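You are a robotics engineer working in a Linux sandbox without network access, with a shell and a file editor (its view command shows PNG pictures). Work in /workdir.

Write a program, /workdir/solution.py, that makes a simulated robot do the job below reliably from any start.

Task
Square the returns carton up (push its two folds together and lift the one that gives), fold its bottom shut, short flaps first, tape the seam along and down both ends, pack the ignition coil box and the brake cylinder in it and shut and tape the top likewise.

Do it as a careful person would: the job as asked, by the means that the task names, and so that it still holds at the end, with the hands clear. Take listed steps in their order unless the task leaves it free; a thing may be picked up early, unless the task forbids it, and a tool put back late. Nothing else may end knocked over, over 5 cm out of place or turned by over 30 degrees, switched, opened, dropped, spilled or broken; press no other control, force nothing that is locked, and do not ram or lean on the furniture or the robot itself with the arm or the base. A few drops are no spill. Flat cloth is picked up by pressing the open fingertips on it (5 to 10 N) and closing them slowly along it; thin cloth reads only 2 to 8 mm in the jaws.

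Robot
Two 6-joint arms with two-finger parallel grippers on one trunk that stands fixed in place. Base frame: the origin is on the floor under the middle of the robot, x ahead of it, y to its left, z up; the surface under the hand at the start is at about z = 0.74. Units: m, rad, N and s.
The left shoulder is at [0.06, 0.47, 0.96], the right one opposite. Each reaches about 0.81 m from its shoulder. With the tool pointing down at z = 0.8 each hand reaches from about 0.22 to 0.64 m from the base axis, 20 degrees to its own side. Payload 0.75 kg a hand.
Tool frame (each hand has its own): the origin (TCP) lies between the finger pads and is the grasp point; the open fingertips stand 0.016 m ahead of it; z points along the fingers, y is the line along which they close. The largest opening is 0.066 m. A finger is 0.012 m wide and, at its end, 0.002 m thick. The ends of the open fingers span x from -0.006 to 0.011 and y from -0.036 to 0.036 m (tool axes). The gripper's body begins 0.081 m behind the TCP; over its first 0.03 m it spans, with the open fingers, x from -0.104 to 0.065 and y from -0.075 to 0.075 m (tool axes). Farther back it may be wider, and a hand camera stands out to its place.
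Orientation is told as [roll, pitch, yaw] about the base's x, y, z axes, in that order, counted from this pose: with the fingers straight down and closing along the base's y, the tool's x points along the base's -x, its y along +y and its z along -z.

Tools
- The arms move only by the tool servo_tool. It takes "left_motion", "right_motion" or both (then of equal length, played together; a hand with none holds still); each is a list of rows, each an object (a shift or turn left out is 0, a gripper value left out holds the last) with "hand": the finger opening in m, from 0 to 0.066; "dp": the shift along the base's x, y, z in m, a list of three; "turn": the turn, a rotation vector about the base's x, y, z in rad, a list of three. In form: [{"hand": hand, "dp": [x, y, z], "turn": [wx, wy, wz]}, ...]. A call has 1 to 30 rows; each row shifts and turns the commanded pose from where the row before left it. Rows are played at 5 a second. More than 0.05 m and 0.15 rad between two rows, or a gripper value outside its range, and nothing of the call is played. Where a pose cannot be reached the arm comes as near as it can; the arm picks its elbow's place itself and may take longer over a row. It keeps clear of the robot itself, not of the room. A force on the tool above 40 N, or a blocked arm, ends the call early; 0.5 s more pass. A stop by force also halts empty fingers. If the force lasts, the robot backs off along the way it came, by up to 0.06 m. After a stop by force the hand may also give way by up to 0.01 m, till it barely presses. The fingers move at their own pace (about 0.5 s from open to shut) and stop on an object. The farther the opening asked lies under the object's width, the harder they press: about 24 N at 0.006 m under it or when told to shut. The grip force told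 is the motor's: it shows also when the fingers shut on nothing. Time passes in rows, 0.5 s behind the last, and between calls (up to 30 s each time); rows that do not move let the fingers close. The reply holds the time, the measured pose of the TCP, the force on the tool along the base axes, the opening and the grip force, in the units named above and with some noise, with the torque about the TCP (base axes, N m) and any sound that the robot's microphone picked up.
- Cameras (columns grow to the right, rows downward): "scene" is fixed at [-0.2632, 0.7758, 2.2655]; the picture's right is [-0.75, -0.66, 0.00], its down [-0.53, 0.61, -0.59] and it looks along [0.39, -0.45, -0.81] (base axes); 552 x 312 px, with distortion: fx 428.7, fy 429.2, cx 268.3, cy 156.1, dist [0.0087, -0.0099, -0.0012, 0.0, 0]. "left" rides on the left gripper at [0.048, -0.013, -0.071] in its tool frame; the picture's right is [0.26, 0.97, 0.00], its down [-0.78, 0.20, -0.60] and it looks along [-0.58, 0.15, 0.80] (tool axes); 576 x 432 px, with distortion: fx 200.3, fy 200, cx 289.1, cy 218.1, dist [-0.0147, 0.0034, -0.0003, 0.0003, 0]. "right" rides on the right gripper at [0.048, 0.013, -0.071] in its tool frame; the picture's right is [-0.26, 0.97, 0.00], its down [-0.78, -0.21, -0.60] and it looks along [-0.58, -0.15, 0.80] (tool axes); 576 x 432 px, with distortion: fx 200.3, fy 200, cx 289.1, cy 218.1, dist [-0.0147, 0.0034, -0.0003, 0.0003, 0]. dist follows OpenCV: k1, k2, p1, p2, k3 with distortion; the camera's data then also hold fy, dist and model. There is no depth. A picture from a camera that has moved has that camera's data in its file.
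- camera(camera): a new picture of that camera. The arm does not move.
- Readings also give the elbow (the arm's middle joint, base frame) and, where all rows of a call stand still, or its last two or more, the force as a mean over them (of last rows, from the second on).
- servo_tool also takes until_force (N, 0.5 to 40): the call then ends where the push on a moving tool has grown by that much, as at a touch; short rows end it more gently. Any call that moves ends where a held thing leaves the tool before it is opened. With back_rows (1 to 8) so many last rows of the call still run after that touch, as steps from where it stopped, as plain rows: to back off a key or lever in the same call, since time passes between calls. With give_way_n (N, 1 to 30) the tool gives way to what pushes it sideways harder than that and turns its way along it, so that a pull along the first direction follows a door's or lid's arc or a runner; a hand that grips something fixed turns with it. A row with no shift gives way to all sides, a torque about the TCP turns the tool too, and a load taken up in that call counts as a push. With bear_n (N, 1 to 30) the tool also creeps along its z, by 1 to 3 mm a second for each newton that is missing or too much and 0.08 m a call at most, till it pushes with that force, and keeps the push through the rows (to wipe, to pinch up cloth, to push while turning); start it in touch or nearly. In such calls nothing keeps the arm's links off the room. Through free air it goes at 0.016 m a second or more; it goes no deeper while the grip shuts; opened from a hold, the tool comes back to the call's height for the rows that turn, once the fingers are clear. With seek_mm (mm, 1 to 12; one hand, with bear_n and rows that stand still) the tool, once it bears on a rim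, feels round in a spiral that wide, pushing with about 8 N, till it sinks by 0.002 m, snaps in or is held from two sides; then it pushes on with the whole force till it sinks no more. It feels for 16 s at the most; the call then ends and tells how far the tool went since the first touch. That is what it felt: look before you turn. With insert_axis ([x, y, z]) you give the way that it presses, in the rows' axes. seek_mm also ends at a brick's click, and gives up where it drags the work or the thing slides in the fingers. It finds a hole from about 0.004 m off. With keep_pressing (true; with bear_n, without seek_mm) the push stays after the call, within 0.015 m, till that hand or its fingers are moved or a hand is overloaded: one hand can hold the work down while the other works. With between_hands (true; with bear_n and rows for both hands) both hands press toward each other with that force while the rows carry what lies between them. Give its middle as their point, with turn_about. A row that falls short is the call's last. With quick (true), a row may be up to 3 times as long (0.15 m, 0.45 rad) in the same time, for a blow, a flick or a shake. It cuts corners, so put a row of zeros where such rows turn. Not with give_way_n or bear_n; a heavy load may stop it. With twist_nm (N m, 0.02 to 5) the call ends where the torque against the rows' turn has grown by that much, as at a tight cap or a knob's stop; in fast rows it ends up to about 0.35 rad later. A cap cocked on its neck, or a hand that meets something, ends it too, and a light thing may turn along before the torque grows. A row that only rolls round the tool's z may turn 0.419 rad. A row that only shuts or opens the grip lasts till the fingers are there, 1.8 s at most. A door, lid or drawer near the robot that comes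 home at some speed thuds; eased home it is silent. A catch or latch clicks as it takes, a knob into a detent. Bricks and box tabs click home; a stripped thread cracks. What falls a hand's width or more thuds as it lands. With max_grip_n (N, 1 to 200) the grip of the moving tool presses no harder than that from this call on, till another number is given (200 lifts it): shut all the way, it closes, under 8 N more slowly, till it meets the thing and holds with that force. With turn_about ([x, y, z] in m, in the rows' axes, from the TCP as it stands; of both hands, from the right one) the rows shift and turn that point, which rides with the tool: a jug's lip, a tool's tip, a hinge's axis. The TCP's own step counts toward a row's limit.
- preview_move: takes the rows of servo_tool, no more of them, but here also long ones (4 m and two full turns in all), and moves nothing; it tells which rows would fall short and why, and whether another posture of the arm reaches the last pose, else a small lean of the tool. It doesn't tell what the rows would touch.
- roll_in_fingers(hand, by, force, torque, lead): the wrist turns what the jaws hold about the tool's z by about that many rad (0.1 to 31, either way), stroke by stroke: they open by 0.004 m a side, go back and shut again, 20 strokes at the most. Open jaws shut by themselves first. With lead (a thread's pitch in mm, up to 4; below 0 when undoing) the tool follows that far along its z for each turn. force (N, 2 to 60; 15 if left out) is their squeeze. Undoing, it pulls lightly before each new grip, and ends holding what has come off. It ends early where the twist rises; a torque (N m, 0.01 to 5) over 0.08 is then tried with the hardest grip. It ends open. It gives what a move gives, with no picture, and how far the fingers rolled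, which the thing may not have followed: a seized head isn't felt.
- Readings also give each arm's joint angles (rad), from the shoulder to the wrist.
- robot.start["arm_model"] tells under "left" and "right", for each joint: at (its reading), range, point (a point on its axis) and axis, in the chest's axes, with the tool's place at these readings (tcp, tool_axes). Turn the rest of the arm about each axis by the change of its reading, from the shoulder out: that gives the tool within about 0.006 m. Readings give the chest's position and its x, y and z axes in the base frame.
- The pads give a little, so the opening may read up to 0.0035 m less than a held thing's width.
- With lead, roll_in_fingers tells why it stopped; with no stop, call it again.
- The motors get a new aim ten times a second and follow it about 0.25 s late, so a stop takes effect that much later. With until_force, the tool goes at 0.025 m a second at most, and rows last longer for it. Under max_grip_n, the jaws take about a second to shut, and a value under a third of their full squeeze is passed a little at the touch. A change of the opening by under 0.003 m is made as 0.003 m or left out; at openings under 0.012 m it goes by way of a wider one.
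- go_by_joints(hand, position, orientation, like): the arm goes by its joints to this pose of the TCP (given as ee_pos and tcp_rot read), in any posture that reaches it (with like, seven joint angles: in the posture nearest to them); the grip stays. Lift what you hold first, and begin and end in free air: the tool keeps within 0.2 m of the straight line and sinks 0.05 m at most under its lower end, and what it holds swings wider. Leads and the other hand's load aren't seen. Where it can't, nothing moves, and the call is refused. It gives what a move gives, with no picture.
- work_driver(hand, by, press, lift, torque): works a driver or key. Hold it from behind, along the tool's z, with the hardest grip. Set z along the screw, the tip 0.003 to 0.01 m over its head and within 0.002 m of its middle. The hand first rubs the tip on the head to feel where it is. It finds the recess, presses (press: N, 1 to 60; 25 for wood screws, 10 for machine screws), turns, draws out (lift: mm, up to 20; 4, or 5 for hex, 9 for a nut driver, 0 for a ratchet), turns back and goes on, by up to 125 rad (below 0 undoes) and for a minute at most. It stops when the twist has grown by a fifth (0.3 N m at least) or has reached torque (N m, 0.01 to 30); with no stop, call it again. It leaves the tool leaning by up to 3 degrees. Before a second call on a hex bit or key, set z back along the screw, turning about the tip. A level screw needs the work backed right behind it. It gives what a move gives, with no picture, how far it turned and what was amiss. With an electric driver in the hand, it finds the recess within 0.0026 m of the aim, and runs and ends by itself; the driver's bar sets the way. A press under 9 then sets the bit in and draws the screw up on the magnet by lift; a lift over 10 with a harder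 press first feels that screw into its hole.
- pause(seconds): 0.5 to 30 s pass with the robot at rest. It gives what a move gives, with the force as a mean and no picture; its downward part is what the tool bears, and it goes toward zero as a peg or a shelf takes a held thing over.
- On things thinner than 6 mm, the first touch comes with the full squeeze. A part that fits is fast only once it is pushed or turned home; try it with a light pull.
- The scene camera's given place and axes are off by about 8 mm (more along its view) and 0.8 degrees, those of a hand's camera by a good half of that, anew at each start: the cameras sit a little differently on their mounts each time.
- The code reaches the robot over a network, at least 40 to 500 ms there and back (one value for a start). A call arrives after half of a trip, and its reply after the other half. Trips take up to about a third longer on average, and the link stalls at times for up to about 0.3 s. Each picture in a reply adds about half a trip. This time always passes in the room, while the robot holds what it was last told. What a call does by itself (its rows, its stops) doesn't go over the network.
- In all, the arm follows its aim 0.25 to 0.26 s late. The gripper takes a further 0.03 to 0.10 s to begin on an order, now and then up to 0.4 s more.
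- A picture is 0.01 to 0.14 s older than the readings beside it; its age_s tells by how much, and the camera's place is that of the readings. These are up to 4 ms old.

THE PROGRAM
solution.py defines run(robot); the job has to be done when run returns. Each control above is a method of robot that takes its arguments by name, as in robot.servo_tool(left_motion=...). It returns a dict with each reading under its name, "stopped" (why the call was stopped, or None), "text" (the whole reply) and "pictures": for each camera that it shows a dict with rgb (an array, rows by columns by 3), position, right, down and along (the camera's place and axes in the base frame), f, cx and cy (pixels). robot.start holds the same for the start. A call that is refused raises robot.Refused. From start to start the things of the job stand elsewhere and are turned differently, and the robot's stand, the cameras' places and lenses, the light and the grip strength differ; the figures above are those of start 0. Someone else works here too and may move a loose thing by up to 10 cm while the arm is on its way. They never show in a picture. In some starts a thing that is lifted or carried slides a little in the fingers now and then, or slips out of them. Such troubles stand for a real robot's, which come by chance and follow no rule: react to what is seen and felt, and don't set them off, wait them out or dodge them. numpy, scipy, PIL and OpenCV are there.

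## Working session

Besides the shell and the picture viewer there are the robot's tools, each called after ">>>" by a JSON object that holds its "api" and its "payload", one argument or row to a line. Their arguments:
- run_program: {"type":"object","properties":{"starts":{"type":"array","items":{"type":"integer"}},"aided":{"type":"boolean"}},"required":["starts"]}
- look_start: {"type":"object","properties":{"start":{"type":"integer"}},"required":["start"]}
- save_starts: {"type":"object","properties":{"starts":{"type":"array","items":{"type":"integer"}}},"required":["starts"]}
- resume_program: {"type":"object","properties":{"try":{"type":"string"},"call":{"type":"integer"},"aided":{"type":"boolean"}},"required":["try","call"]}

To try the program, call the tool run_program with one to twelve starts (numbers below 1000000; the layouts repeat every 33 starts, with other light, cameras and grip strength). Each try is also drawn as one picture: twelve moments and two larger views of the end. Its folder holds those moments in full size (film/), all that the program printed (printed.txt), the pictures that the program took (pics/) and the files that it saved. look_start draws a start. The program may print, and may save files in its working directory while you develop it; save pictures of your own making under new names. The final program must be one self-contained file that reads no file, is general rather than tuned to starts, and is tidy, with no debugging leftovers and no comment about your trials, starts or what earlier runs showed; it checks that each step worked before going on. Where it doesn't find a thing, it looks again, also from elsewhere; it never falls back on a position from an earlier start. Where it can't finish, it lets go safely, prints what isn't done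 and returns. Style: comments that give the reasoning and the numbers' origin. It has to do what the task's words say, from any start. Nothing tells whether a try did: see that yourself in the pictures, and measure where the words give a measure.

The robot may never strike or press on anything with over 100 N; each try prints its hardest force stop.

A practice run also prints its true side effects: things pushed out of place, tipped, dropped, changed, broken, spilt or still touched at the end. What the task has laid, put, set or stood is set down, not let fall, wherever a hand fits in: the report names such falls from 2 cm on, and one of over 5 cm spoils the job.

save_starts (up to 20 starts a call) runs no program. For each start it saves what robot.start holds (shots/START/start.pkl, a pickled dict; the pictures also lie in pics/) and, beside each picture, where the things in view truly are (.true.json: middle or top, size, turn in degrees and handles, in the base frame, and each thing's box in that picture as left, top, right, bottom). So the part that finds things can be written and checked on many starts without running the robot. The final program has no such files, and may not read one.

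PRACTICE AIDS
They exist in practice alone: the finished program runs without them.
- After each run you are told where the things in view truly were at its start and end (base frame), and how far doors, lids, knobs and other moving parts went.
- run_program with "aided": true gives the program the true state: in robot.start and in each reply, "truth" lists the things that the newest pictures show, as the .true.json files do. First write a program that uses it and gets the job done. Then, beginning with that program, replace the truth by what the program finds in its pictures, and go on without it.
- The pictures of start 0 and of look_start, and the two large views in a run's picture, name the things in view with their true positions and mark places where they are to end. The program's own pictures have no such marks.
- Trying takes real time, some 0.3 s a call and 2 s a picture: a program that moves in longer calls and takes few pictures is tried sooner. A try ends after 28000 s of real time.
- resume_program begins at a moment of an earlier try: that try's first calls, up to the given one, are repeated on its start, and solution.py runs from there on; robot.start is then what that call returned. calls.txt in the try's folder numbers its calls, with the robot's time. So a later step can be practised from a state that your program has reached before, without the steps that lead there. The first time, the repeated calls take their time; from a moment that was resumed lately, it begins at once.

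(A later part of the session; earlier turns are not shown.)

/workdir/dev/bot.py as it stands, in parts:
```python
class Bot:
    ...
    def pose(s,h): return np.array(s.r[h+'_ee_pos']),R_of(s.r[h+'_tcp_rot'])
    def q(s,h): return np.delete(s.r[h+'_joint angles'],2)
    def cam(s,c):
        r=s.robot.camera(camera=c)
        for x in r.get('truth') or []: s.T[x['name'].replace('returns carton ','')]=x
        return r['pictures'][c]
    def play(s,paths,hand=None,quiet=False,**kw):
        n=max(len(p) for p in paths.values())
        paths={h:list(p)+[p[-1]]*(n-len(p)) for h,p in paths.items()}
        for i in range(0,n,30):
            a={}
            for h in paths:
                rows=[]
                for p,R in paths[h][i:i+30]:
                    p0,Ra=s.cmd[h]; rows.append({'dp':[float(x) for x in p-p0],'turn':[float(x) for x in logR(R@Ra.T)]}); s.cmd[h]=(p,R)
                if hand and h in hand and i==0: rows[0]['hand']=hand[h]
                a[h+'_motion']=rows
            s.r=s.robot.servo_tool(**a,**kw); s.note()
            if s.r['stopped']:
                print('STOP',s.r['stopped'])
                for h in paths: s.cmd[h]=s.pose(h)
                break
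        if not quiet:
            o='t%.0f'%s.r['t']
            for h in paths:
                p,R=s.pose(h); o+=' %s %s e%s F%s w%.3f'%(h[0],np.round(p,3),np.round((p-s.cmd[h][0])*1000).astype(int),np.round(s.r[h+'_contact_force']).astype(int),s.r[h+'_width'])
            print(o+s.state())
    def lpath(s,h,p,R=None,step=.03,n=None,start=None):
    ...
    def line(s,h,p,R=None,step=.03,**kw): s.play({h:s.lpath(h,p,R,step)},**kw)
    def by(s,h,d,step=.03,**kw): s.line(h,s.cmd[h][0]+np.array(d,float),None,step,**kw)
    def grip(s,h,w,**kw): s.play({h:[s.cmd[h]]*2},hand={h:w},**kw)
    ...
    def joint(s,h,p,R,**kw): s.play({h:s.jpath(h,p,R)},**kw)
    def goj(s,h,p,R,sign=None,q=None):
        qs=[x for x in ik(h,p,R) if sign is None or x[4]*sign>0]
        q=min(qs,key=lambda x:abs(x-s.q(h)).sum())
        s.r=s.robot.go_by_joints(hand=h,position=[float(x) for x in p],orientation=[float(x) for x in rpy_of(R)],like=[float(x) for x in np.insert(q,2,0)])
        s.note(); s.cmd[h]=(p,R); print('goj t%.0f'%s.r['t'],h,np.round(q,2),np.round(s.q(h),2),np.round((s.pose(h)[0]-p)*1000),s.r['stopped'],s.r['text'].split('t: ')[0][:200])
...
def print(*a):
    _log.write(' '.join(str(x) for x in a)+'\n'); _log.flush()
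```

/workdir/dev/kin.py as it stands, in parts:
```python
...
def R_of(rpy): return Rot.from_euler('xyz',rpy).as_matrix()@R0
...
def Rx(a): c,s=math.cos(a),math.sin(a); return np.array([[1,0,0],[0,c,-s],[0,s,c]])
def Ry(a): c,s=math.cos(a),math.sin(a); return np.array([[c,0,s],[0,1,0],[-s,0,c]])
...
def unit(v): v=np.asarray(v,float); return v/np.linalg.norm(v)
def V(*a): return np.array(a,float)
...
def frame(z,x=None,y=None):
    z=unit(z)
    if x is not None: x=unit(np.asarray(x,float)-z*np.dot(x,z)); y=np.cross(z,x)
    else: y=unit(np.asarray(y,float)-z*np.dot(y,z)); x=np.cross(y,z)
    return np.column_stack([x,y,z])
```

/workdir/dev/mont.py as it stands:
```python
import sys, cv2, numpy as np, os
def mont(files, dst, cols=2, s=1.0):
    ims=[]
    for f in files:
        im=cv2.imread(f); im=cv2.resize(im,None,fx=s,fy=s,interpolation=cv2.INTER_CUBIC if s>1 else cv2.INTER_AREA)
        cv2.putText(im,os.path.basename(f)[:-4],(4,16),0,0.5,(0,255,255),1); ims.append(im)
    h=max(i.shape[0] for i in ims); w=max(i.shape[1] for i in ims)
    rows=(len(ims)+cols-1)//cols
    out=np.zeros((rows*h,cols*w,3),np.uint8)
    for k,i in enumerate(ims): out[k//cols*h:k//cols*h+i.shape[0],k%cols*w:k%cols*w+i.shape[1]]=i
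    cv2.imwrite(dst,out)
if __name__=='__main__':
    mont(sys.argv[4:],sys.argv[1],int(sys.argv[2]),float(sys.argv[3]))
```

View /workdir/start0/pics/000_scene.png

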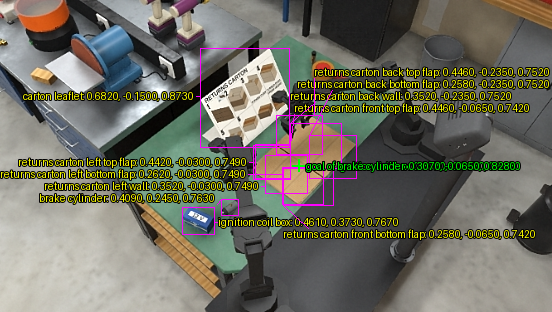

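```bash
cd /workdir && ls view runs/015_start0 runs/015_start0/pics runs/011_start0/pics; cat runs/015_start0/log.txt; cat runs/015_start0/calls.txt | head -40
```

```text
runs/011_start0/pics:
041_scene.json
041_scene.png
054_scene.json
054_scene.png
064_scene.json
064_scene.png
065_right.json
065_right.png
077_scene.json
077_scene.png

runs/015_start0:
calls.txt
film
film.png
log.txt
pics
printed.txt
solution.py

runs/015_start0/pics:
000_left.json
000_left.png
000_right.json
000_right.png
000_scene.json
000_scene.png
003_right.json
003_right.png
017_right.json
017_right.png
022_right.json
022_right.png
030_left.json
030_left.png
031_scene.json
031_scene.png

view:
a.png
b.png
m0.png
m1.png
m2.png
goj t2 right [-0.4   0.41  1.59  0.    1.15  2.75] [-0.4   0.44  1.59  0.    1.15  2.74] [ -3.   0. -14.] None 
t4 r [ 0.469 -0.642  0.875] e[ -3   1 -14] F[ 9 -3 -1] w0.050 L[0.352, -0.03, 0.749] 2 B[0.352, -0.235, 0.752] 178 b:l0,f0 t:l0,b0
   gun 0.0 0 H [0.0063 0.0022 0.1059] alpha 91.7 inpl -0.2 0.1 0.05
t5 r [ 0.471 -0.643  0.809] e[-1 -1  0] F[ 1 -1  2] w0.050 L[0.352, -0.03, 0.749] 2 R[0.352, -0.27, 0.745] 2 B[0.352, -0.235, 0.752] 178 b:l0,f0 t:l0,r-0,b0
STOP stopped in row 15 (right hand): the force on the tool changed by as much as was asked; the commanded pose now lies on the row's line, as far along as the tool got
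t8 r [ 0.47  -0.642  0.757] e[0 0 0] F[0 1 2] w0.050 L[0.352, -0.03, 0.749] 2 R[0.352, -0.27, 0.745] 2 B[0.352, -0.235, 0.752] 178 b:l0,f0 t:l0,r-0,b0
t9 r [ 0.469 -0.641  0.758] e[-2  1 -8] F[ 6 -2 -5] w0.050 L[0.352, -0.03, 0.749] 2 R[0.352, -0.27, 0.745] 2 B[0.352, -0.235, 0.752] 178 b:l0,f0 t:l0,r-0,b0
t10 r [ 0.468 -0.64   0.758] e[-2  2 -7] F[ 4 -2  0] w0.020 L[0.352, -0.03, 0.749] 2 R[0.352, -0.27, 0.745] 2 B[0.352, -0.235, 0.752] 178 b:l0,f0 t:l0,r-0,b0
t11 r [ 0.468 -0.64   0.758] e[-2  2 -7] F[ 4 -1  0] w0.020 L[0.352, -0.03, 0.749] 2 R[0.352, -0.27, 0.745] 2 B[0.352, -0.235, 0.752] 178 b:l0,f0 t:l0,r-0,b0
   gun 0.0 0 H [ 0.0035  0.0041 -0.011 ] alpha 90.9 inpl -0.4 23.8 0.0197
t13 r [ 0.474 -0.641  0.811] e[ -6   1 -14] F[ 0  1 -8] w0.020 L[0.352, -0.03, 0.749] 2 R[0.352, -0.27, 0.745] 2 B[0.352, -0.235, 0.752] 178 b:l0,f0 t:l0,r-0,b0
   gun -1.0 14 H [ 0.0072  0.0023 -0.0129] alpha 77.8 inpl -1.5 23.7 0.0197
t15 r [ 0.487 -0.642  0.87 ] e[ -3   0 -15] F[ 1  0 -8] w0.019 L[0.352, -0.03, 0.749] 2 R[0.352, -0.27, 0.745] 2 B[0.352, -0.235, 0.752] 178 b:l0,f0 t:l0,r-0,b0
   gun 0.0 30 H [ 0.0124  0.0023 -0.0136] alpha 61.3 inpl -0.7 24.1 0.0194
t17 r [ 0.498 -0.643  0.928] e[ -2  -1 -18] F[ 1  0 -8] w0.019 L[0.352, -0.03, 0.749] 2 R[0.352, -0.27, 0.745] 2 b:l0,f0 t:l0,r-0,b0
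   gun 0.0 50 H [ 0.0181  0.0013 -0.013 ] alpha 42.0 inpl -0.8 23.8 0.0194
t19 r [ 0.511 -0.644  0.994] e[  1  -2 -11] F[-7  2 -8] w0.018 L[0.352, -0.03, 0.749] 2 b:l0,f0 t:l0
   gun -45.0 87 H [ 0.0275  0.001  -0.0056] alpha 4.0 inpl -4.2 23.9 0.0184
t21 r [ 0.523 -0.644  1.062] e[ 3 -3 -4] F[-14   5 -10] w0.018 L[0.352, -0.03, 0.749] 2 b:l0,f0 t:l0
   gun -42.0 86 H [ 0.0267  0.0007 -0.0048] alpha 4.0 inpl -3.9 24.1 0.0184
   gun -42.0 86 H [ 0.0267  0.0007 -0.0048] alpha 4.0 inpl -3.9 24.1 0.0184
t22 r [ 0.528 -0.644  1.049] e[  8  -2 -16] F[18 -6  2] w0.018 L[0.352, -0.03, 0.749] 2 b:l0,f0 t:l0
[-0.36   0.536  0.831  0.01   1.766  2.782]
   gun -32.0 85 H [ 0.0265  0.0015 -0.0046] alpha 4.3 inpl -3.5 23.6 0.0184
t23 r [ 0.527 -0.645  1.05 ] e[  7  -3 -16] F[16 -6  1] w0.018 L[0.352, -0.03, 0.749] 2 b:l0,f0 t:l0
[-0.372  0.469  0.941  0.035  1.663  2.773]
   gun -20.0 81 H [ 0.0274  0.0014 -0.0061] alpha 4.1 inpl -3.6 23.8 0.0184
t24 r [ 0.526 -0.645  1.049] e[  5  -3 -16] F[15 -5  0] w0.018 L[0.352, -0.03, 0.749] 2 b:l0,f0 t:l0
[-0.382  0.421  1.023  0.056  1.581  2.765]
   gun -15.0 78 H [ 0.0271  0.0017 -0.0064] alpha 4.2 inpl -3.7 24.6 0.0184
t26 r [ 0.401 -0.495  1.061] e[ 41 -45   1] F[ 9 -1 -1] w0.018 L[0.352, -0.03, 0.749] 2 B[0.352, -0.235, 0.752] 178 b:l0,f0,b0 t:l0,r-0,b0
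   gun -30.0 84 H [ 0.0276 -0.0009 -0.0057] alpha 4.2 inpl -2.9 24.4 0.0184
t30 l [ 0.357 -0.024  0.846] e[-3  5 -4] F[-5  5  3] w0.030 L[0.352, -0.03, 0.749] 2 B[0.352, -0.235, 0.752] 178 b:l0,f0,b0 t:l0,f0,b0
t32 l [ 0.358 -0.025  0.79 ] e[-2  5  0] F[-4  5  4] w0.030 L[0.352, -0.03, 0.749] 2 B[0.352, -0.235, 0.752] 178 b:l0,f0,b0 t:l0,f0,b0
STOP stopped in row 10 (left hand): the force on the tool changed by as much as was asked; the commanded pose now lies on the row's line, as far along as the tool got
t34 l [ 0.358 -0.028  0.765] e[0 0 0] F[ 1 -2  1] w0.030 L[0.353, -0.032, 0.749] 2 B[0.353, -0.237, 0.752] 178 b:l0,f0,b0 t:l0,f0,b0
t35 l [ 0.358 -0.027  0.765] e[0 1 2] F[ 0 -1  0] w0.030 L[0.353, -0.032, 0.749] 2 B[0.353, -0.237, 0.752] 178 b:l0,f0,b0 t:l0,f0,b0
t36 r [ 0.4   -0.488  1.059] e[  40 -288   29] F[ 3 -1 -1] w0.018 L[0.353, -0.032, 0.749] 2 B[0.353, -0.237, 0.752] 178 b:l0,f0,b0 t:l0,f0,b0
   gun -22.0 85 H [ 0.0275 -0.001  -0.0064] alpha 4.4 inpl -2.8 24.3 0.0184
1 2.3 s go_by_joints
2 3.5 s servo_tool
3 3.5 s camera
4 4.8 s servo_tool
5 8.4 s servo_tool
6 9.2 s servo_tool
7 10.3 s servo_tool
8 11.3 s servo_tool
9 13.3 s servo_tool
10 15.3 s servo_tool
11 17.3 s servo_tool
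12 19.2 s servo_tool
13 21.2 s servo_tool
14 21.3 s camera
15 22.1 s servo_tool
16 22.9 s servo_tool
17 23.7 s servo_tool
18 25.9 s servo_tool
19 25.9 s camera
20 30.5 s servo_tool
21 31.6 s servo_tool
22 34.2 s servo_tool
23 35.0 s servo_tool
24 35.7 s servo_tool
25 35.8 s camera
26 35.9 s camera
```

```bash
cd /workdir && python3 dev/mont.py view/a.png 2 1.4 runs/015_start0/pics/003_right.png runs/015_start0/pics/017_right.png runs/015_start0/pics/030_left.png runs/015_start0/pics/031_scene.png; ls runs/007_start0/pics runs/012_start0/pics runs/013_start0/pics runs/014_start0/pics | grep png; cat shots/0/pics/000_scene.true.json | head -c 3000
```

```text
000_left.png
000_right.png
000_scene.png
002_left.png
003_right.png
004_scene.png
025_left.png
026_right.png
000_left.png
000_right.png
000_scene.png
002_right.png
005_right.png
011_right.png
017_right.png
018_scene.png
000_left.png
000_right.png
000_scene.png
002_right.png
005_right.png
010_right.png
016_right.png
022_right.png
023_scene.png
000_left.png
000_right.png
000_scene.png
003_right.png
006_right.png
011_right.png
017_right.png
022_right.png
023_scene.png
{"time_s": 0.0, "things": [{"name": "returns carton", "centre": [0.352, -0.065, 0.742], "size": [0.24, 0.101, 0.004], "yaw": -90.0, "tilt": 0, "foot_top_z": [0.74, 0.743]}, {"name": "ignition coil box", "centre": [0.461, 0.373, 0.767], "size": [0.11, 0.05, 0.055], "yaw": -166.0, "tilt": 0, "foot_top_z": [0.74, 0.795], "box": [182, 207, 214, 234]}, {"name": "returns carton inside", "top": [0.307, -0.065, 0.828], "size": [0.228, 0.158], "yaw": -90.0}, {"name": "brake cylinder", "centre": [0.409, 0.245, 0.763], "size": [0.092, 0.038, 0.046], "yaw": 80.0, "tilt": 0, "foot_top_z": [0.74, 0.786], "box": [221, 199, 238, 215]}, {"name": "returns carton left wall",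 "centre": [0.352, -0.03, 0.749], "moves": "turns", "axis": [-1.0, 0.0, 0.0], "pivot": [0.352, -0.115, 0.75], "now": 2.0, "shut_open": [90.0, 0.0], "box": [265, 155, 307, 193]}, {"name": "returns carton left bottom flap", "centre": [0.262, -0.03, 0.749], "handles": [[0.227, -0.057, 0.75]], "moves": "turns", "axis": [0.0, -1.0, 0.03], "pivot": [0.305, -0.03, 0.749], "now": 0.0, "shut_open": [90.0, 0.0], "box": [282, 167, 323, 204]}, {"name": "returns carton front bottom flap", "centre": [0.258, -0.065, 0.742], "handles": [[0.223, -0.026, 0.742]], "moves": "turns", "axis": [0.0, 1.0, 0.0], "pivot": [0.301, -0.065, 0.742], "now": 0.0, "shut_open": [90.0, 0.0], "box": [283, 168, 333, 205]}, {"name": "returns carton left top flap", "centre": [0.442, -0.03, 0.749], "handles": [[0.477, -0.03, 0.749]], "moves": "turns", "axis": [0.0, 1.0, -0.03], "pivot": [0.399, -0.03, 0.749], "now": 0.0, "shut_open": [90.0, 0.0], "box": [253, 145, 290, 179]}, {"name": "returns carton front top flap", "centre": [0.446, -0.065, 0.742], "handles": [[0.481, -0.065, 0.742]], "moves": "turns", "axis": [0.0, -1.0, 0.0], "pivot": [0.403, -0.065, 0.742], "now": 0.0, "shut_open": [90.0, 0.0], "box": [255, 144, 290, 178]}, {"name": "returns carton back wall", "centre": [0.352, -0.235, 0.752], "moves": "turns", "axis": [-1.0, 0.0, 0.0], "pivot": [0.352, -0.355, 0.75], "now": 178.0, "shut_open": [90.0, 0.0], "box": [290, 123, 341, 168]}, {"name": "returns carton back bottom flap", "centre": [0.258, -0.235, 0.752], "handles": [[0.223, -0.274, 0.752]], "moves": "turns", "axis": [0.0, -1.0, 0.0], "pivot": [0.301, -0.235, 0.752], "now": 0.0, "shut_open": [90.0, 0.0], "box": [309, 135, 356, 178]}, {"name": "returns carton back top flap", "centre": [0.446, -0.235, 0.752], "handles": [[0.481, -0.235, 0.752]], "moves":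 "turns", "axis": [0.0, 1.0, 0.0], "pivot": [0.403, -0.235, 0.752], "now": 0.0, "shut_open": [90.0, 0.0], "box": [276, 115, 322, 154]}, {"name": "carton leaflet", "centre": [0.682, -0.15, 0.873], "size": [0.42, 0.193, 0.265], "yaw": -90.0, "tilt": 0, "foot_top_z": [0.74, 1.005], "box": [200, 48, 289, 147]}]}
```

View /workdir/view/a.png

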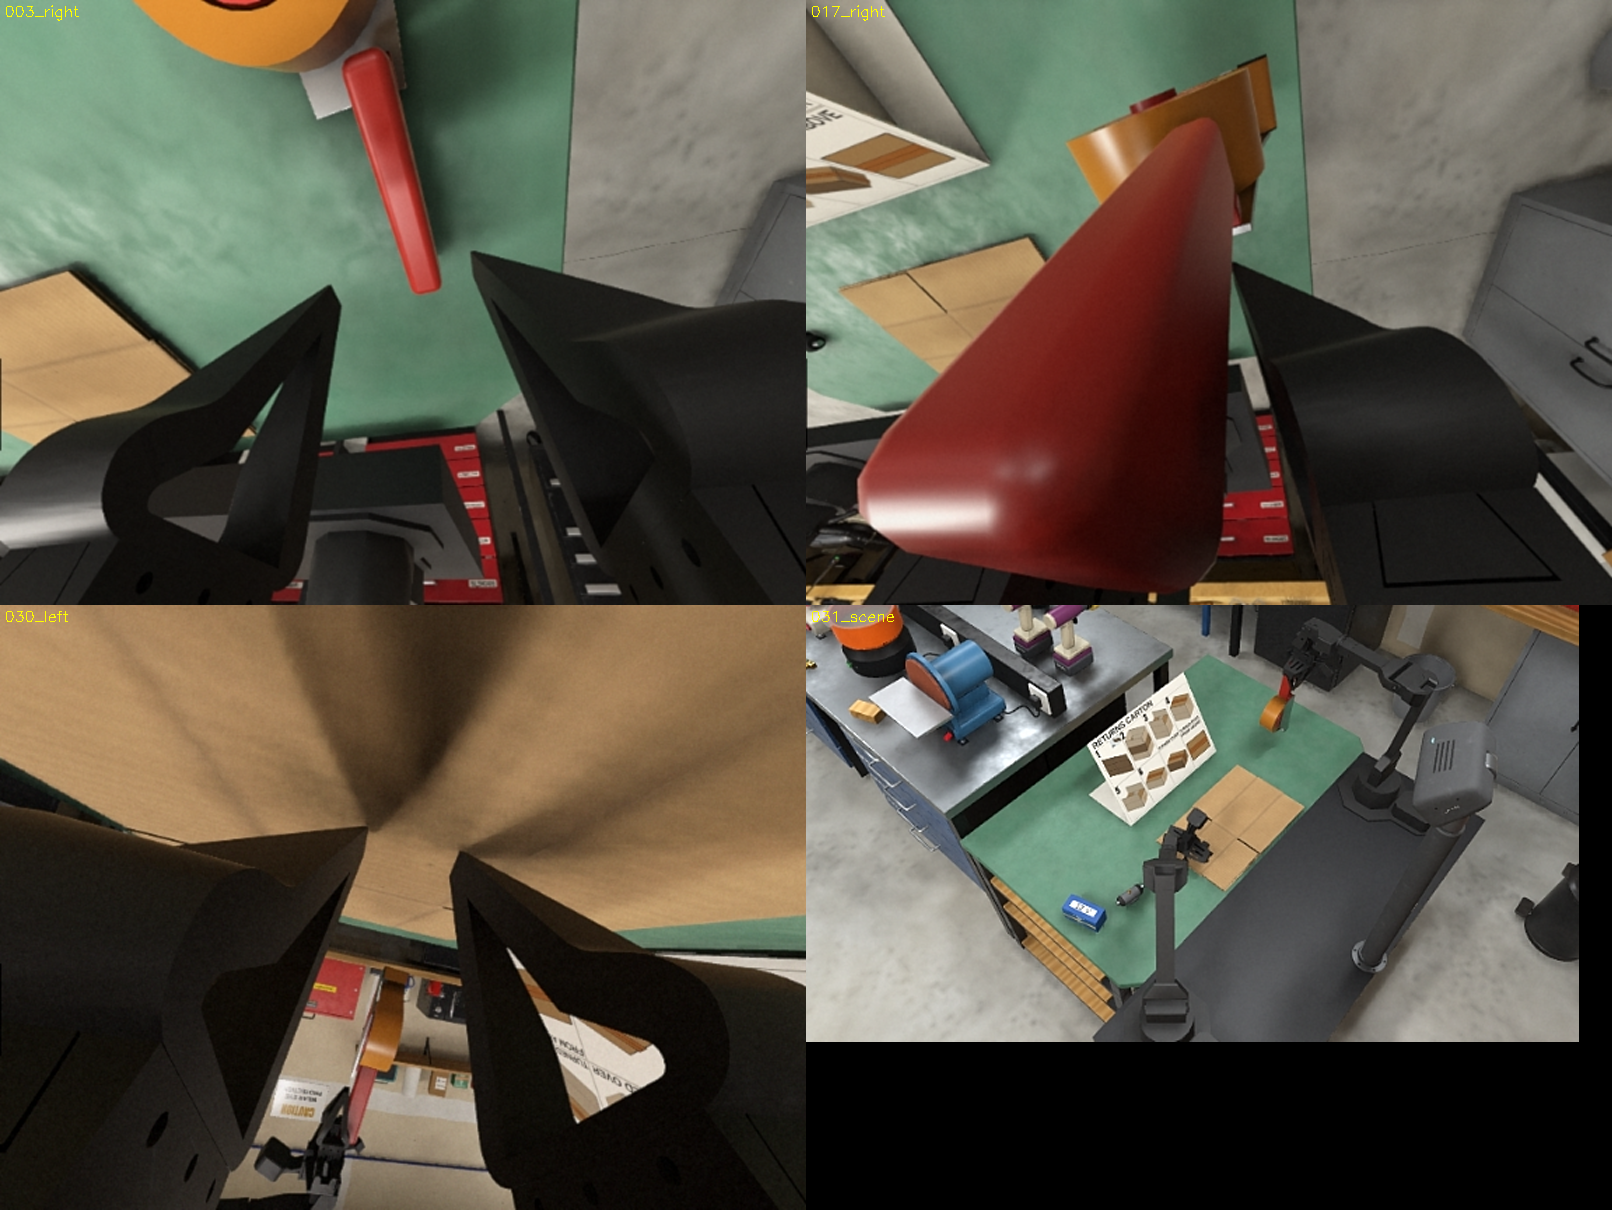

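```bash
cd /workdir && ls runs/005_start0/pics runs/004_start0/pics runs/006_start19/pics | grep png; cat dev/t1.py dev/t2.py; cat dev/mont.py
```

```text
000_left.png
000_right.png
000_scene.png
009_right.png
010_scene.png
012_right.png
014_left.png
000_left.png
000_right.png
000_scene.png
019_right.png
021_right.png
022_right.png
024_right.png
030_right.png
031_right.png
000_left.png
000_right.png
000_scene.png
004_left.png
006_left.png
009_left.png
011_left.png
013_left.png
class Bot:
    def __init__(s,robot):
        s.robot=robot; s.r=robot.start; s.cmd={h:s.pose(h) for h in SIDE}; s.mount={}
        for h in SIDE:
            if h in s.r['pictures']:
                c=s.r['pictures'][h]; p,R=s.pose(h)
                s.mount[h]=(R.T@(c['position']-p),R.T@np.column_stack([c['right'],c['down'],c['along']]))
    def pose(s,h): return np.array(s.r[h+'_ee_pos']),R_of(s.r[h+'_tcp_rot'])
    def q(s,h): return np.delete(s.r[h+'_joint angles'],2)
    def play(s,h,poses,**kw):
        for i in range(0,len(poses),30):
            rows=[]
            for p,R in poses[i:i+30]:
                p0,Ra=s.cmd[h]; rows.append({'dp':list(p-p0),'turn':list(logR(R@Ra.T))}); s.cmd[h]=(p,R)
            s.r=s.robot.servo_tool(**{h+'_motion':rows},**kw)
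            if s.r['stopped']: print('STOP',s.r['stopped']); break
        p,R=s.pose(h)
        print(h,np.round(s.cmd[h][0],4),'err',np.round(p-s.cmd[h][0],4),np.round(logR(R@s.cmd[h][1].T),3),s.r[h+'_contact_force'],np.round(s.q(h),2))
    def line(s,h,p,R=None,step=.03,**kw):
        p0,Ra=s.cmd[h]; R=Ra if R is None else R; w=logR(R@Ra.T)
        n=int(max(np.linalg.norm(p-p0)/step,np.linalg.norm(w)/.12))+1
        s.play(h,[(p0+(p-p0)*k/n,rv(w*k/n)@Ra) for k in range(1,n+1)],**kw)
    def joint(s,h,p,R):
        q0=min(ik(h,*s.cmd[h]),key=lambda q:abs(q-s.q(h)).sum()); qs=ik(h,p,R)
        if not qs: print('no ik',p); return
        q1=min(qs,key=lambda q:abs(q-q0).sum()); n=1
        while True:
            P=[fk(h,q0+(q1-q0)*k/n) for k in range(n+1)]
            if all(np.linalg.norm(a[0]-b[0])<.04 and np.linalg.norm(logR(a[1]@b[1].T))<.14 for a,b in zip(P,P[1:])): break
            n+=1
        s.play(h,P[1:])
    def cam_pose(s,h,c,along,down):
        t,M=s.mount[h]; Rc=frame(along,y=down); R=Rc@M.T
        return c-R@t,R
def run(robot):
    b=Bot(robot); h='right'
    print(b.mount)
    b.line(h,V(.35,-.45,1.0),R_of([0,0,0]))
    for i in range(6): b.line(h,b.cmd[h][0]+V(0,0,.002))
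    for i in range(6): b.line(h,b.cmd[h][0]+V(0,0.002,0))
    b.joint(h,V(.45,-.6,1.0),R_of([0,0,-2.8]))
    for c,al,dn in [((.60,-.63,.98),(0,0,-1),(-1,-.3,0)),((.70,-.66,.91),(0,0,-1),(-1,-.3,0)),((.70,-.74,.90),(0,.5,-1),(-1,0,0)),((.70,-.60,.91),(0,-.4,-1),(-1,-.3,0))]:
        p,R=b.cam_pose(h,V(*c),al,dn); print(p,R[:,2]); b.joint(h,p,R); robot.camera(camera=h)
    b.joint(h,V(.45,-.6,1.0),R_of([0,0,-2.8]))
    b.joint(h,V(.45,-.5,1.0),R_of([0,0,0]))
    for c,al,dn in [((.50,-.25,1.02),(1,0,-.7),(0,0,1)),((.50,-.15,1.02),(1,0,-.7),(0,0,1))]:
        p,R=b.cam_pose(h,V(*c),(1,0,-1.6),dn); print(p,R[:,2]); b.joint(h,p+V(0,0,.04),R); robot.camera(camera=h)
def run(robot):
    b=Bot(robot)
    b.joint(Rr,V(.33,-.12,.93),R_of([0,0,0]),hand={Rr:0.0})
    b.joint(L,*b.cam_pose(L,V(.33,.13,1.0),(0,-1,0),(0,0,1))); b.cam(L)
    b.joint(Rr,V(.33,-.12,.93),R_of([0,0,1.57])); b.cam(L)
    b.grip(Rr,.066); b.cam(L)
    b.joint(Rr,V(.33,-.12,.93),R_of([0,0,0.6])); b.cam(L)
    b.grip(L,0); b.cam(L)
import sys, cv2, numpy as np, os
def mont(files, dst, cols=2, s=1.0):
    ims=[]
    for f in files:
        im=cv2.imread(f); im=cv2.resize(im,None,fx=s,fy=s,interpolation=cv2.INTER_CUBIC if s>1 else cv2.INTER_AREA)
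        cv2.putText(im,os.path.basename(f)[:-4],(4,16),0,0.5,(0,255,255),1); ims.append(im)
    h=max(i.shape[0] for i in ims); w=max(i.shape[1] for i in ims)
    rows=(len(ims)+cols-1)//cols
    out=np.zeros((rows*h,cols*w,3),np.uint8)
    for k,i in enumerate(ims): out[k//cols*h:k//cols*h+i.shape[0],k%cols*w:k%cols*w+i.shape[1]]=i
    cv2.imwrite(dst,out)
if __name__=='__main__':
    mont(sys.argv[4:],sys.argv[1],int(sys.argv[2]),float(sys.argv[3]))
```

```bash
cd /workdir && python3 dev/mont.py view/a.png 2 1.4 runs/005_start0/pics/021_right.png runs/005_start0/pics/022_right.png runs/005_start0/pics/024_right.png runs/005_start0/pics/031_right.png
```

```text
(no output)
```

View /workdir/view/a.png

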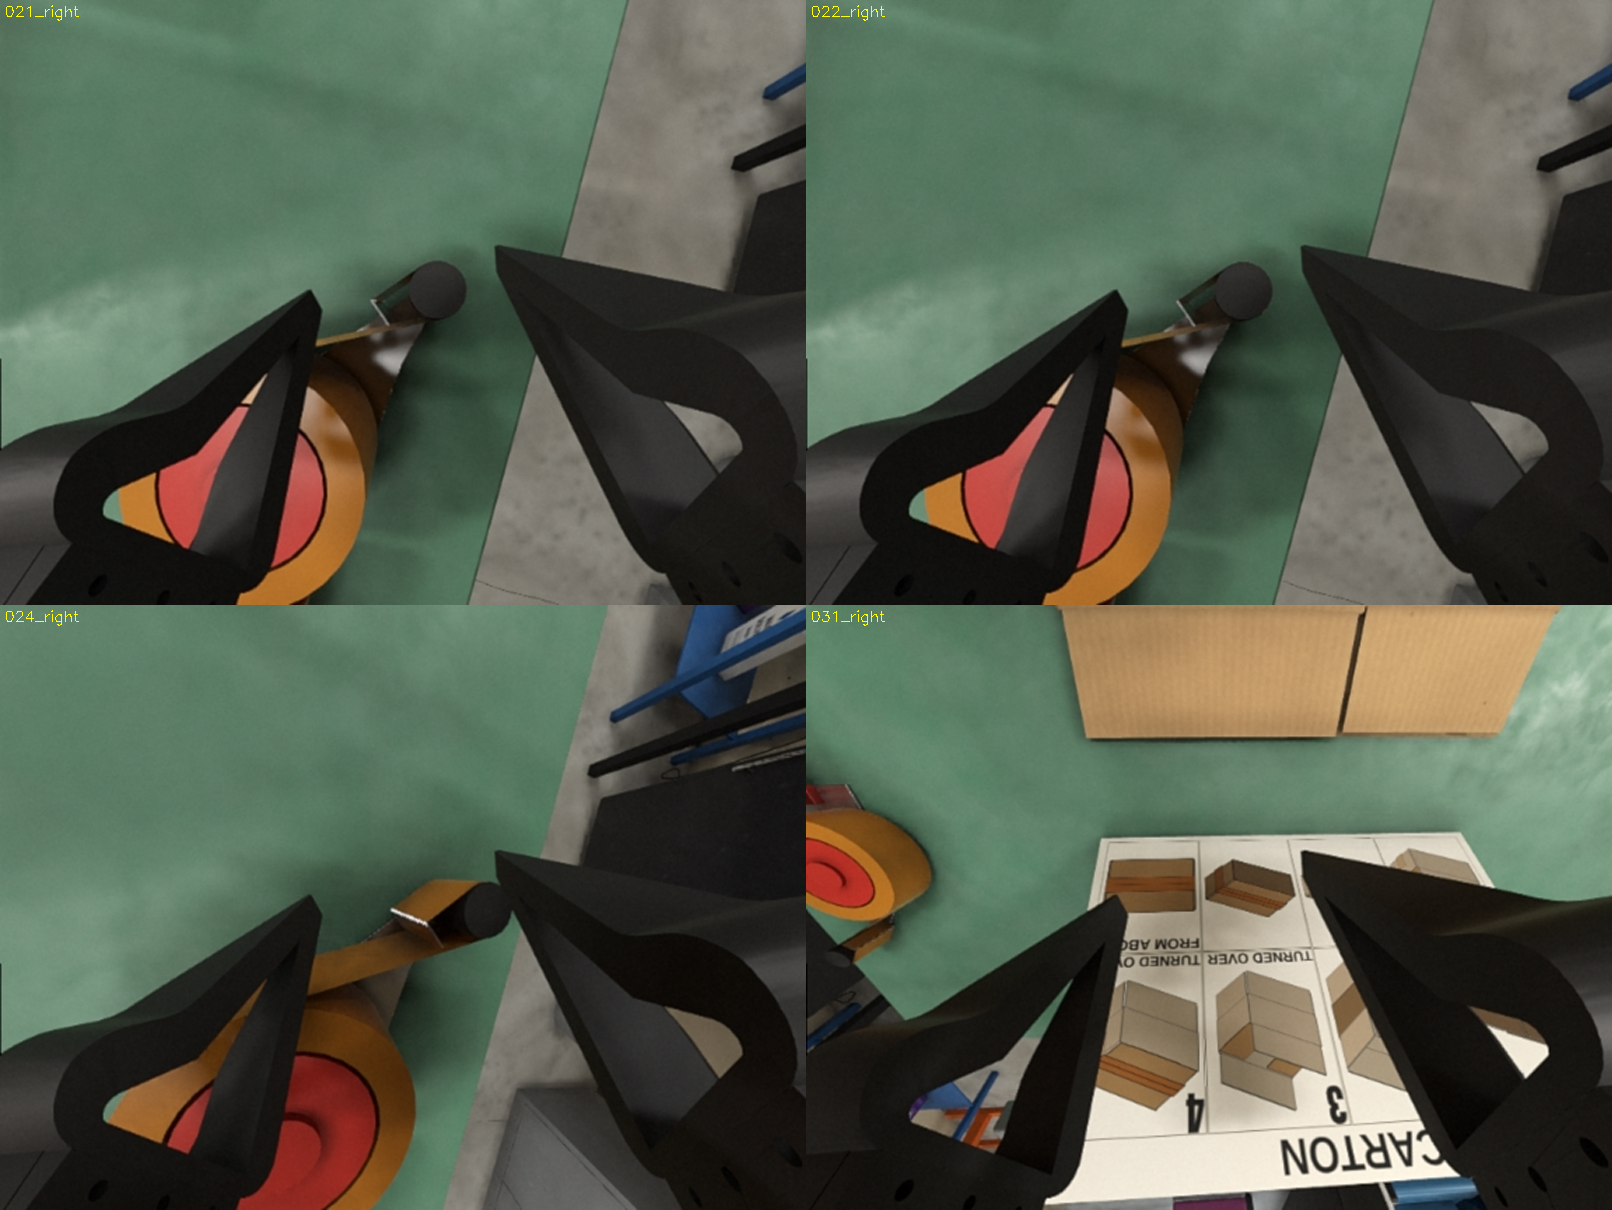

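```bash
cd /workdir && python3 - <<'E'
import re
s=open('dev/bot.py').read()
s=s.replace("    def cam_pose(s","""    def settle(s,h,p,tol=.0015,n=4,mask=(1,1,1)):
        for i in range(n):
            e=(p-s.pose(h)[0])*mask
            if np.linalg.norm(e)<tol: break
            s.line(h,s.cmd[h][0]+e*.9,quiet=True)
        print('  settle',i,np.round((p-s.pose(h)[0])*1000,1))
    def cam_pose(s""")
open('dev/bot.py','w').write(s)
E
cat > dev/t8.py <<'E'
TIP=.016
def gun(b,pr=True):
    g=b.T['red tape gun']; p,R=b.pose(Rr); c=np.array(g['centre']); h=np.array(g['handles'][0])
    d=R.T@unit(c-h); al=math.atan2(d[0],d[2])
    if pr: print('   gun',g['yaw'],g['tilt'],'H',R.T@(h-p),'alpha %.1f'%np.degrees(al),'inpl %.1f'%np.degrees(abs(np.arcsin(d[1]))-.1808),b.r['right_grasp_force'],b.r['right_width'],{k:v for k,v in g.items() if k not in('name','centre','size','yaw','tilt','handles','box')})
    return al
def run(robot):
    b=Bot(robot)
    H=V(.472,-.642,.769); R=R_of([0,0,np.pi])
    b.goj(Rr,H+V(0,0,.12),R,1); b.grip(Rr,.05); b.cam(Rr); gun(b)
    b.by(Rr,(0,0,-.08)); b.by(Rr,(0,0,-.06),step=.004,until_force=7); z=b.pose(Rr)[0][2]
    b.by(Rr,(0,0,.02)); b.settle(Rr,V(H[0],H[1],z+.018))
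    b.grip(Rr,0); b.grip(Rr,0); gun(b)
    for i in range(5): b.by(Rr,(0.01,0,.06),step=.01); gun(b)
    b.cam(Rr)
    b.line(Rr,V(.42,-.55,1.06),R_of([0,0,np.pi])); 
    b.line(Rr,V(.40,-.5,1.06),R_of([0,0,np.pi*1.5])); gun(b)
    b.line(Rr,V(.40,-.45,1.06),R_of([0,0,np.pi*2.0]))
    b.line(Rr,V(.38,-.4,1.06),R_of([0,0,np.pi*2.5]))
    b.line(Rr,V(.36,-.2,1.06),R_of([0,0,np.pi*3.0])); gun(b); print(b.q(Rr)); b.cam(Rr)
    b.joint(L,V(.36,.01,.85),frame(V(0,-1,-1),x=V(0,1,-1)),hand={L:.03})
    b.by(L,(0,0,-.06)); b.by(L,(0,0,-.06),step=.004,until_force=7); b.by(L,(0,0,-.004))
    b.line(Rr,V(.36,-.2,1.03),Rx(np.radians(30))@R); gun(b); b.cam(L); b.cam('scene'); b.cam(Rr)
E
cat dev/kin.py dev/bot.py dev/t8.py > solution.py
```

```text
(no output)
```

>>> {"api": "run_program", "payload": {
  "starts": [0],
  "aided": true
}}

```text
start 0: the program ran to its end; ended at 51 s after 32 calls; force stops 0; side effects: returns left is still touched; returns gun is still touched; picture: runs/016_start0/film.png
truly, at the start (base frame, m): returns carton middle [0.352, -0.065, 0.742], turned -90.0 degrees; ignition coil box middle [0.461, 0.373, 0.767], turned -166.0 degrees; returns carton inside top [0.307, -0.065, 0.828], turned -90.0 degrees; brake cylinder middle [0.409, 0.245, 0.763], turned 80.0 degrees; returns carton left wall middle [0.352, -0.03, 0.749], turned to 2.0 degrees (shut 90.0, open 0.0); returns carton left bottom flap middle [0.262, -0.03, 0.749], turned to 0.0 degrees (shut 90.0, open 0.0); returns carton front bottom flap middle [0.258, -0.065, 0.742], turned to 0.0 degrees (shut 90.0, open 0.0); returns carton left top flap middle [0.442, -0.03, 0.749], turned to 0.0 degrees (shut 90.0, open 0.0); returns carton front top flap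 middle [0.446, -0.065, 0.742], turned to 0.0 degrees (shut 90.0, open 0.0); returns carton back wall middle [0.352, -0.235, 0.752], turned to 178.0 degrees (shut 90.0, open 0.0); returns carton back bottom flap middle [0.258, -0.235, 0.752], turned to 0.0 degrees (shut 90.0, open 0.0); returns carton back top flap middle [0.446, -0.235, 0.752], turned to 0.0 degrees (shut 90.0, open 0.0); carton leaflet middle [0.682, -0.15, 0.873], turned -90.0 degrees
truly, at the end (base frame, m): returns carton middle [0.353, -0.066, 0.742], turned -90.0 degrees; ignition coil box middle [0.461, 0.373, 0.767], turned -166.0 degrees; returns carton inside top [0.308, -0.066, 0.828], turned -90.0 degrees; brake cylinder middle [0.409, 0.245, 0.763], turned 80.0 degrees; returns carton left wall middle [0.353, -0.031, 0.749], turned to 2.0 degrees (shut 90.0, open 0.0); returns carton left top flap middle [0.443, -0.031, 0.749], turned to 0.0 degrees (shut 90.0, open 0.0); returns carton left bottom flap middle [0.263, -0.031, 0.749], turned to 0.0 degrees (shut 90.0, open 0.0); returns carton front top flap middle [0.446, -0.066, 0.742], turned to 0.0 degrees (shut 90.0, open 0.0); red tape gun middle [0.403, -0.144, 0.952], turned 48.0 degrees; returns carton front bottom flap middle [0.259, -0.066, 0.742], turned to 0.0 degrees (shut 90.0, open 0.0); returns carton back wall middle [0.352, -0.236, 0.752], turned to 178.0 degrees (shut 90.0, open 0.0); returns carton back top flap middle [0.446, -0.236, 0.752], turned to 0.0 degrees (shut 90.0, open 0.0); returns carton back bottom flap middle [0.259, -0.236, 0.752], turned to 0.0 degrees (shut 90.0, open 0.0); carton leaflet middle [0.682, -0.15, 0.873], turned -90.0 degrees
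truly, parts that move: returns carton left wall turns from 90 (shut) to 0 (open) degrees: 2 at the start, 2 to 2 on the way, 2 at the end; returns carton left bottom flap turns from 90 (shut) to 0 (open) degrees: 0 at the start, 0 to 0 on the way, 0 at the end; returns carton front bottom flap turns from 90 (shut) to 0 (open) degrees: 0 at the start, 0 to 0 on the way, 0 at the end; returns carton left top flap turns from 90 (shut) to 0 (open) degrees: 0 at the start, 0 to 0 on the way, 0 at the end; returns carton front top flap turns from 90 (shut) to 0 (open) degrees: 0 at the start, 0 to 0 on the way, 0 at the end; returns carton back wall turns from 90 (shut) to 0 (open) degrees: 178 at the start, 178 to 178 on the way, 178 at the end; returns carton back bottom flap turns from 90 (shut) to 0 (open) degrees: 0 at the start, 0 to 0 on the way, 0 at the end; returns carton back top flap turns from 90 (shut) to 0 (open) degrees: 0 at the start, 0 to 0 on the way, 0 at the end
```

```bash
cd /workdir && cat > dev/show.sh <<'E'
#!/bin/bash
# usage: show.sh runNo cols scale [glob...]  -> prints log, builds view/a.png from the run's pictures
d=$(ls -d runs/$(printf %03d $((10#$1)))_*); cols=${2:-3}; sc=${3:-0.9}; shift 3
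if [ $# -eq 0 ]; then f=$(ls $d/pics/*.png | grep -v /000_); else f=""; for g in "$@"; do f="$f $(ls $d/pics/$g*.png)"; done; fi
python3 dev/mont.py view/a.png $cols $sc $f
E
chmod +x dev/show.sh; cut -c1-150 runs/016_start0/log.txt | sed 's/ L\[.*//'; dev/show.sh 16 3 0.9
```

```text
goj t2 right [-0.4   0.41  1.59  0.    1.15  2.75] [-0.4   0.44  1.59  0.    1.14  2.74] [ -2.   1. -14.] None 
t4 r [ 0.469 -0.641  0.875] e[ -3   1 -14] F[ 5 -2 -3] w0.050
   gun 0.0 0 H [0.0061 0.0021 0.1061] alpha 91.6 inpl -0.2 0.1 0.05 {'foot_top_z': [0.74, 0.798]}
t5 r [ 0.471 -0.642  0.808] e[-1  0 -1] F[ 2 -2  3] w0.050
STOP stopped in row 15 (right hand): the force on the tool changed by as much as was asked; the commanded pose now lies on the row's line, as far alon
t8 r [ 0.471 -0.642  0.757] e[0 0 0] F[-1  2  3] w0.050
t9 r [ 0.468 -0.641  0.768] e[-3  1 -9] F[ 3 -1 -4] w0.050
  settle 3 [-4.3  1.  -3.3]
t14 r [ 0.476 -0.642  0.778] e[ 1  0 -2] F[ 6 -1  0] w0.022
t14 r [ 0.476 -0.642  0.778] e[ 1  0 -2] F[ 5 -2 -1] w0.022
   gun 1.0 0 H [-0.0044  0.0035  0.0092] alpha 90.6 inpl 0.7 23.9 0.0221 {'foot_top_z': [0.74, 0.798]}
t16 r [ 0.48  -0.641  0.824] e[ -6   2 -16] F[ 1  0 -8] w0.022
   gun -1.0 11 H [-0.0032  0.0024  0.0083] alpha 81.4 inpl -1.1 24.5 0.0218 {'foot_top_z': [0.738, 0.858]}
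t18 r [ 0.492 -0.642  0.883] e[ -3   1 -17] F[ 1  0 -8] w0.022
   gun 0.0 27 H [-0.002   0.003   0.0062] alpha 65.2 inpl 0.1 23.5 0.0218 {'foot_top_z': [0.736, 0.932]}
t20 r [ 0.506 -0.644  0.943] e[  1  -1 -17] F[ 0 -1 -7] w0.022
   gun 2.0 48 H [-0.0005  0.0024  0.0059] alpha 45.9 inpl 0.5 24.3 0.0218 {'foot_top_z': [0.734, 1.004]}
t22 r [ 0.515 -0.646  1.013] e[ 0 -4 -7] F[-10   4  -8] w0.022
   gun 3.0 66 H [0.0012 0.0015 0.0049] alpha 26.2 inpl 0.8 23.8 0.0218 {'foot_top_z': [0.77, 1.076]}
t24 r [ 0.527 -0.646  1.078] e[ 2 -4 -2] F[-15   6 -12] w0.022
   gun 3.0 66 H [0.0007 0.0017 0.0058] alpha 25.4 inpl 0.9 24.1 0.0218 {'foot_top_z': [0.834, 1.141]}
t26 r [ 0.424 -0.554  1.056] e[ 4 -4 -4] F[10 -2 -1] w0.022
t29 r [ 0.406 -0.504  1.058] e[ 6 -4 -2] F[10  0 -2] w0.022
   gun 90.0 64 H [0.0033 0.0007 0.0037] alpha 25.2 inpl -0.7 24.4 0.0218 {'foot_top_z': [0.82, 1.121]}
t33 r [ 0.403 -0.451  1.058] e[ 3 -1 -2] F[-1  0 -8] w0.022
t36 r [ 0.386 -0.4    1.058] e[ 7  0 -2] F[ 8  1 -3] w0.022
t40 r [ 0.362 -0.203  1.058] e[ 2 -3 -2] F[ -8  -5 -10] w0.022
   gun 1.0 67 H [-0.0003 -0.0027  0.0024] alpha 23.0 inpl 2.1 24.1 0.0218 {'foot_top_z': [0.816, 1.123]}
[ 0.733  0.166  1.365 -0.019  1.632 -2.407]
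t45 l [0.361 0.011 0.853] e[1 1 3] F[ 1 -1  3] w0.030
t46 l [0.36  0.01  0.793] e[-1  0  3] F[0 0 2] w0.030
STOP stopped in row 10 (left hand): the force on the tool changed by as much as was asked; the commanded pose now lies on the row's line, as far along
t48 l [0.357 0.012 0.763] e[0 0 0] F[ 1 -2  1] w0.030
t49 l [0.357 0.012 0.763] e[0 0 4] F[0 0 3] w0.030
t51 r [ 0.364 -0.204  1.019] e[  4  -4 -11] F[ 9  5 -2] w0.022
   gun 48.0 71 H [ 0.0028 -0.0041  0.0004] alpha 23.9 inpl 1.8 24.5 0.0218 {'foot_top_z': [0.788, 1.117]}
```

View /workdir/view/a.png

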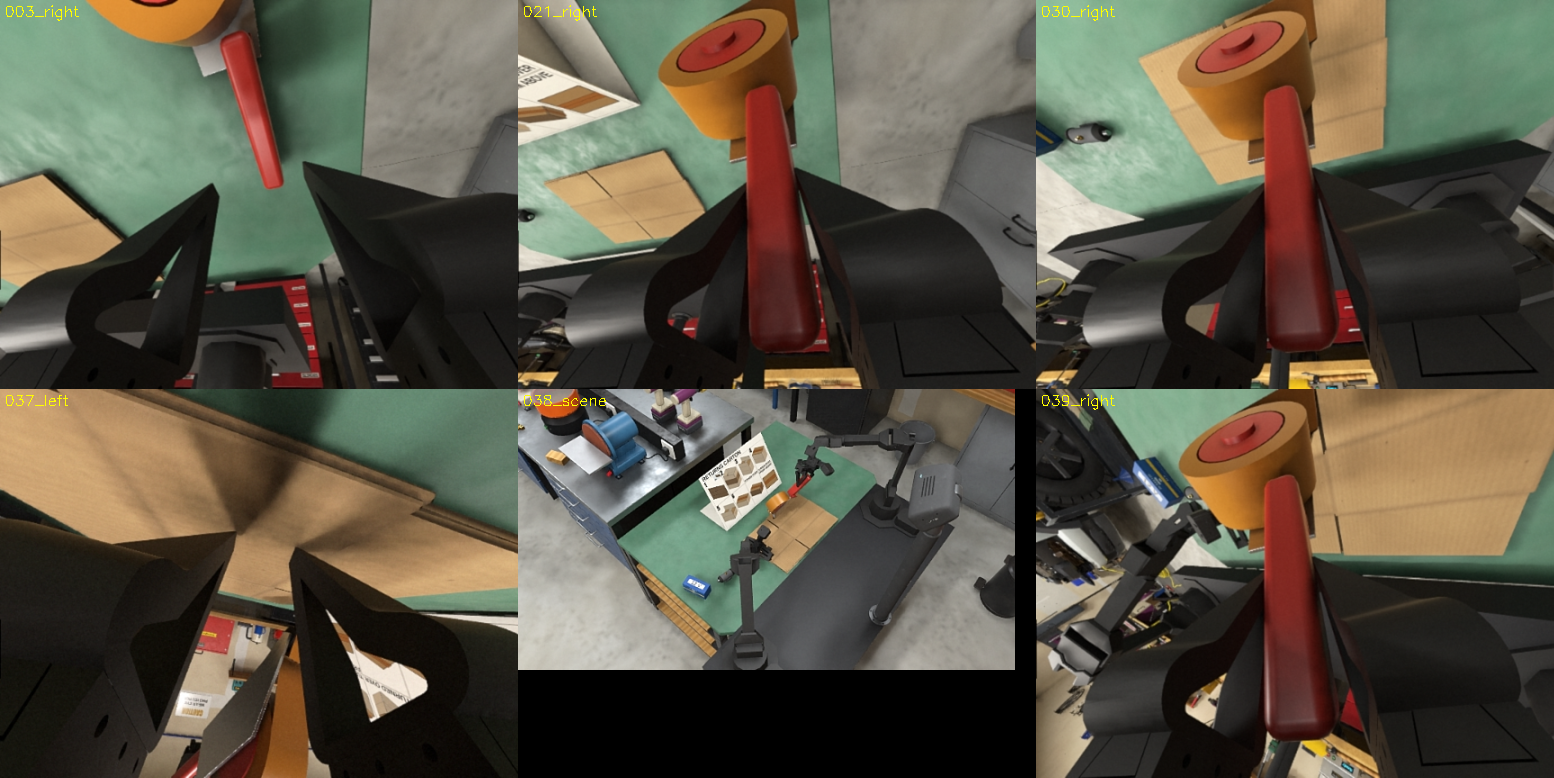

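```bash
cd /workdir && sed -i 's/o+='"'"' %s %s e%s F%s w%.3f'"'"'/o+='"'"' %s %s e%s F%s w%.3f'"'"'/; s/print(o+s.state())/print(o+(s.state() if s.verbose else ""))/; s/^class Bot:/class Bot:\n    verbose=True/' dev/bot.py && cat > dev/t9.py <<'E'
TIP=.016
def gun(b,pr=True):
    g=b.T['red tape gun']; p,R=b.pose(Rr); c=np.array(g['centre']); h=np.array(g['handles'][0])
    d=R.T@unit(c-h); al=math.atan2(d[0],d[2])
    if pr: print('   gun','H',R.T@(h-p),'alpha %.1f'%np.degrees(al),'inpl %.1f'%np.degrees(abs(np.arcsin(d[1]))-.1808),b.r['right_grasp_force'],b.r['right_width'],g['foot_top_z'],b.r['text'].split('t: ')[0][-150:] if 'sound' in b.r['text'] or 'hear' in b.r['text'] else '')
    return al
def run(robot):
    b=Bot(robot); b.verbose=False; R=R_of([0,0,np.pi])
    b.cam(Rr)
    b.line(Rr,V(.36,-.25,1.08),R); 
    for a in [10,18,24]:
        b.line(Rr,V(.36,-.25,1.08),Ry(-np.radians(a))@R); gun(b)
    b.line(Rr,V(.36,-.25,1.08),R); gun(b); b.cam(Rr)
    R1=Rx(np.radians(30))@R
    b.line(Rr,V(.36,-.22,1.03),R1); gun(b); b.cam(Rr)
    b.by(Rr,(0,0,-.08),step=.004,until_force=6); gun(b); print(b.r['text']); b.cam(Rr)
    b.by(Rr,(0,0,-.003))
    for i in range(5):
        b.by(Rr,(0,-.02,0),step=.005); gun(b)
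    print(b.r['text']); b.cam(Rr); b.cam(L); b.cam('scene')
    for i in range(3):
        b.by(Rr,(0,0,.015),step=.005); gun(b)
    b.cam(Rr); b.cam(L)
E
cat dev/kin.py dev/bot.py dev/t9.py > solution.py
```

```text
(no output)
```

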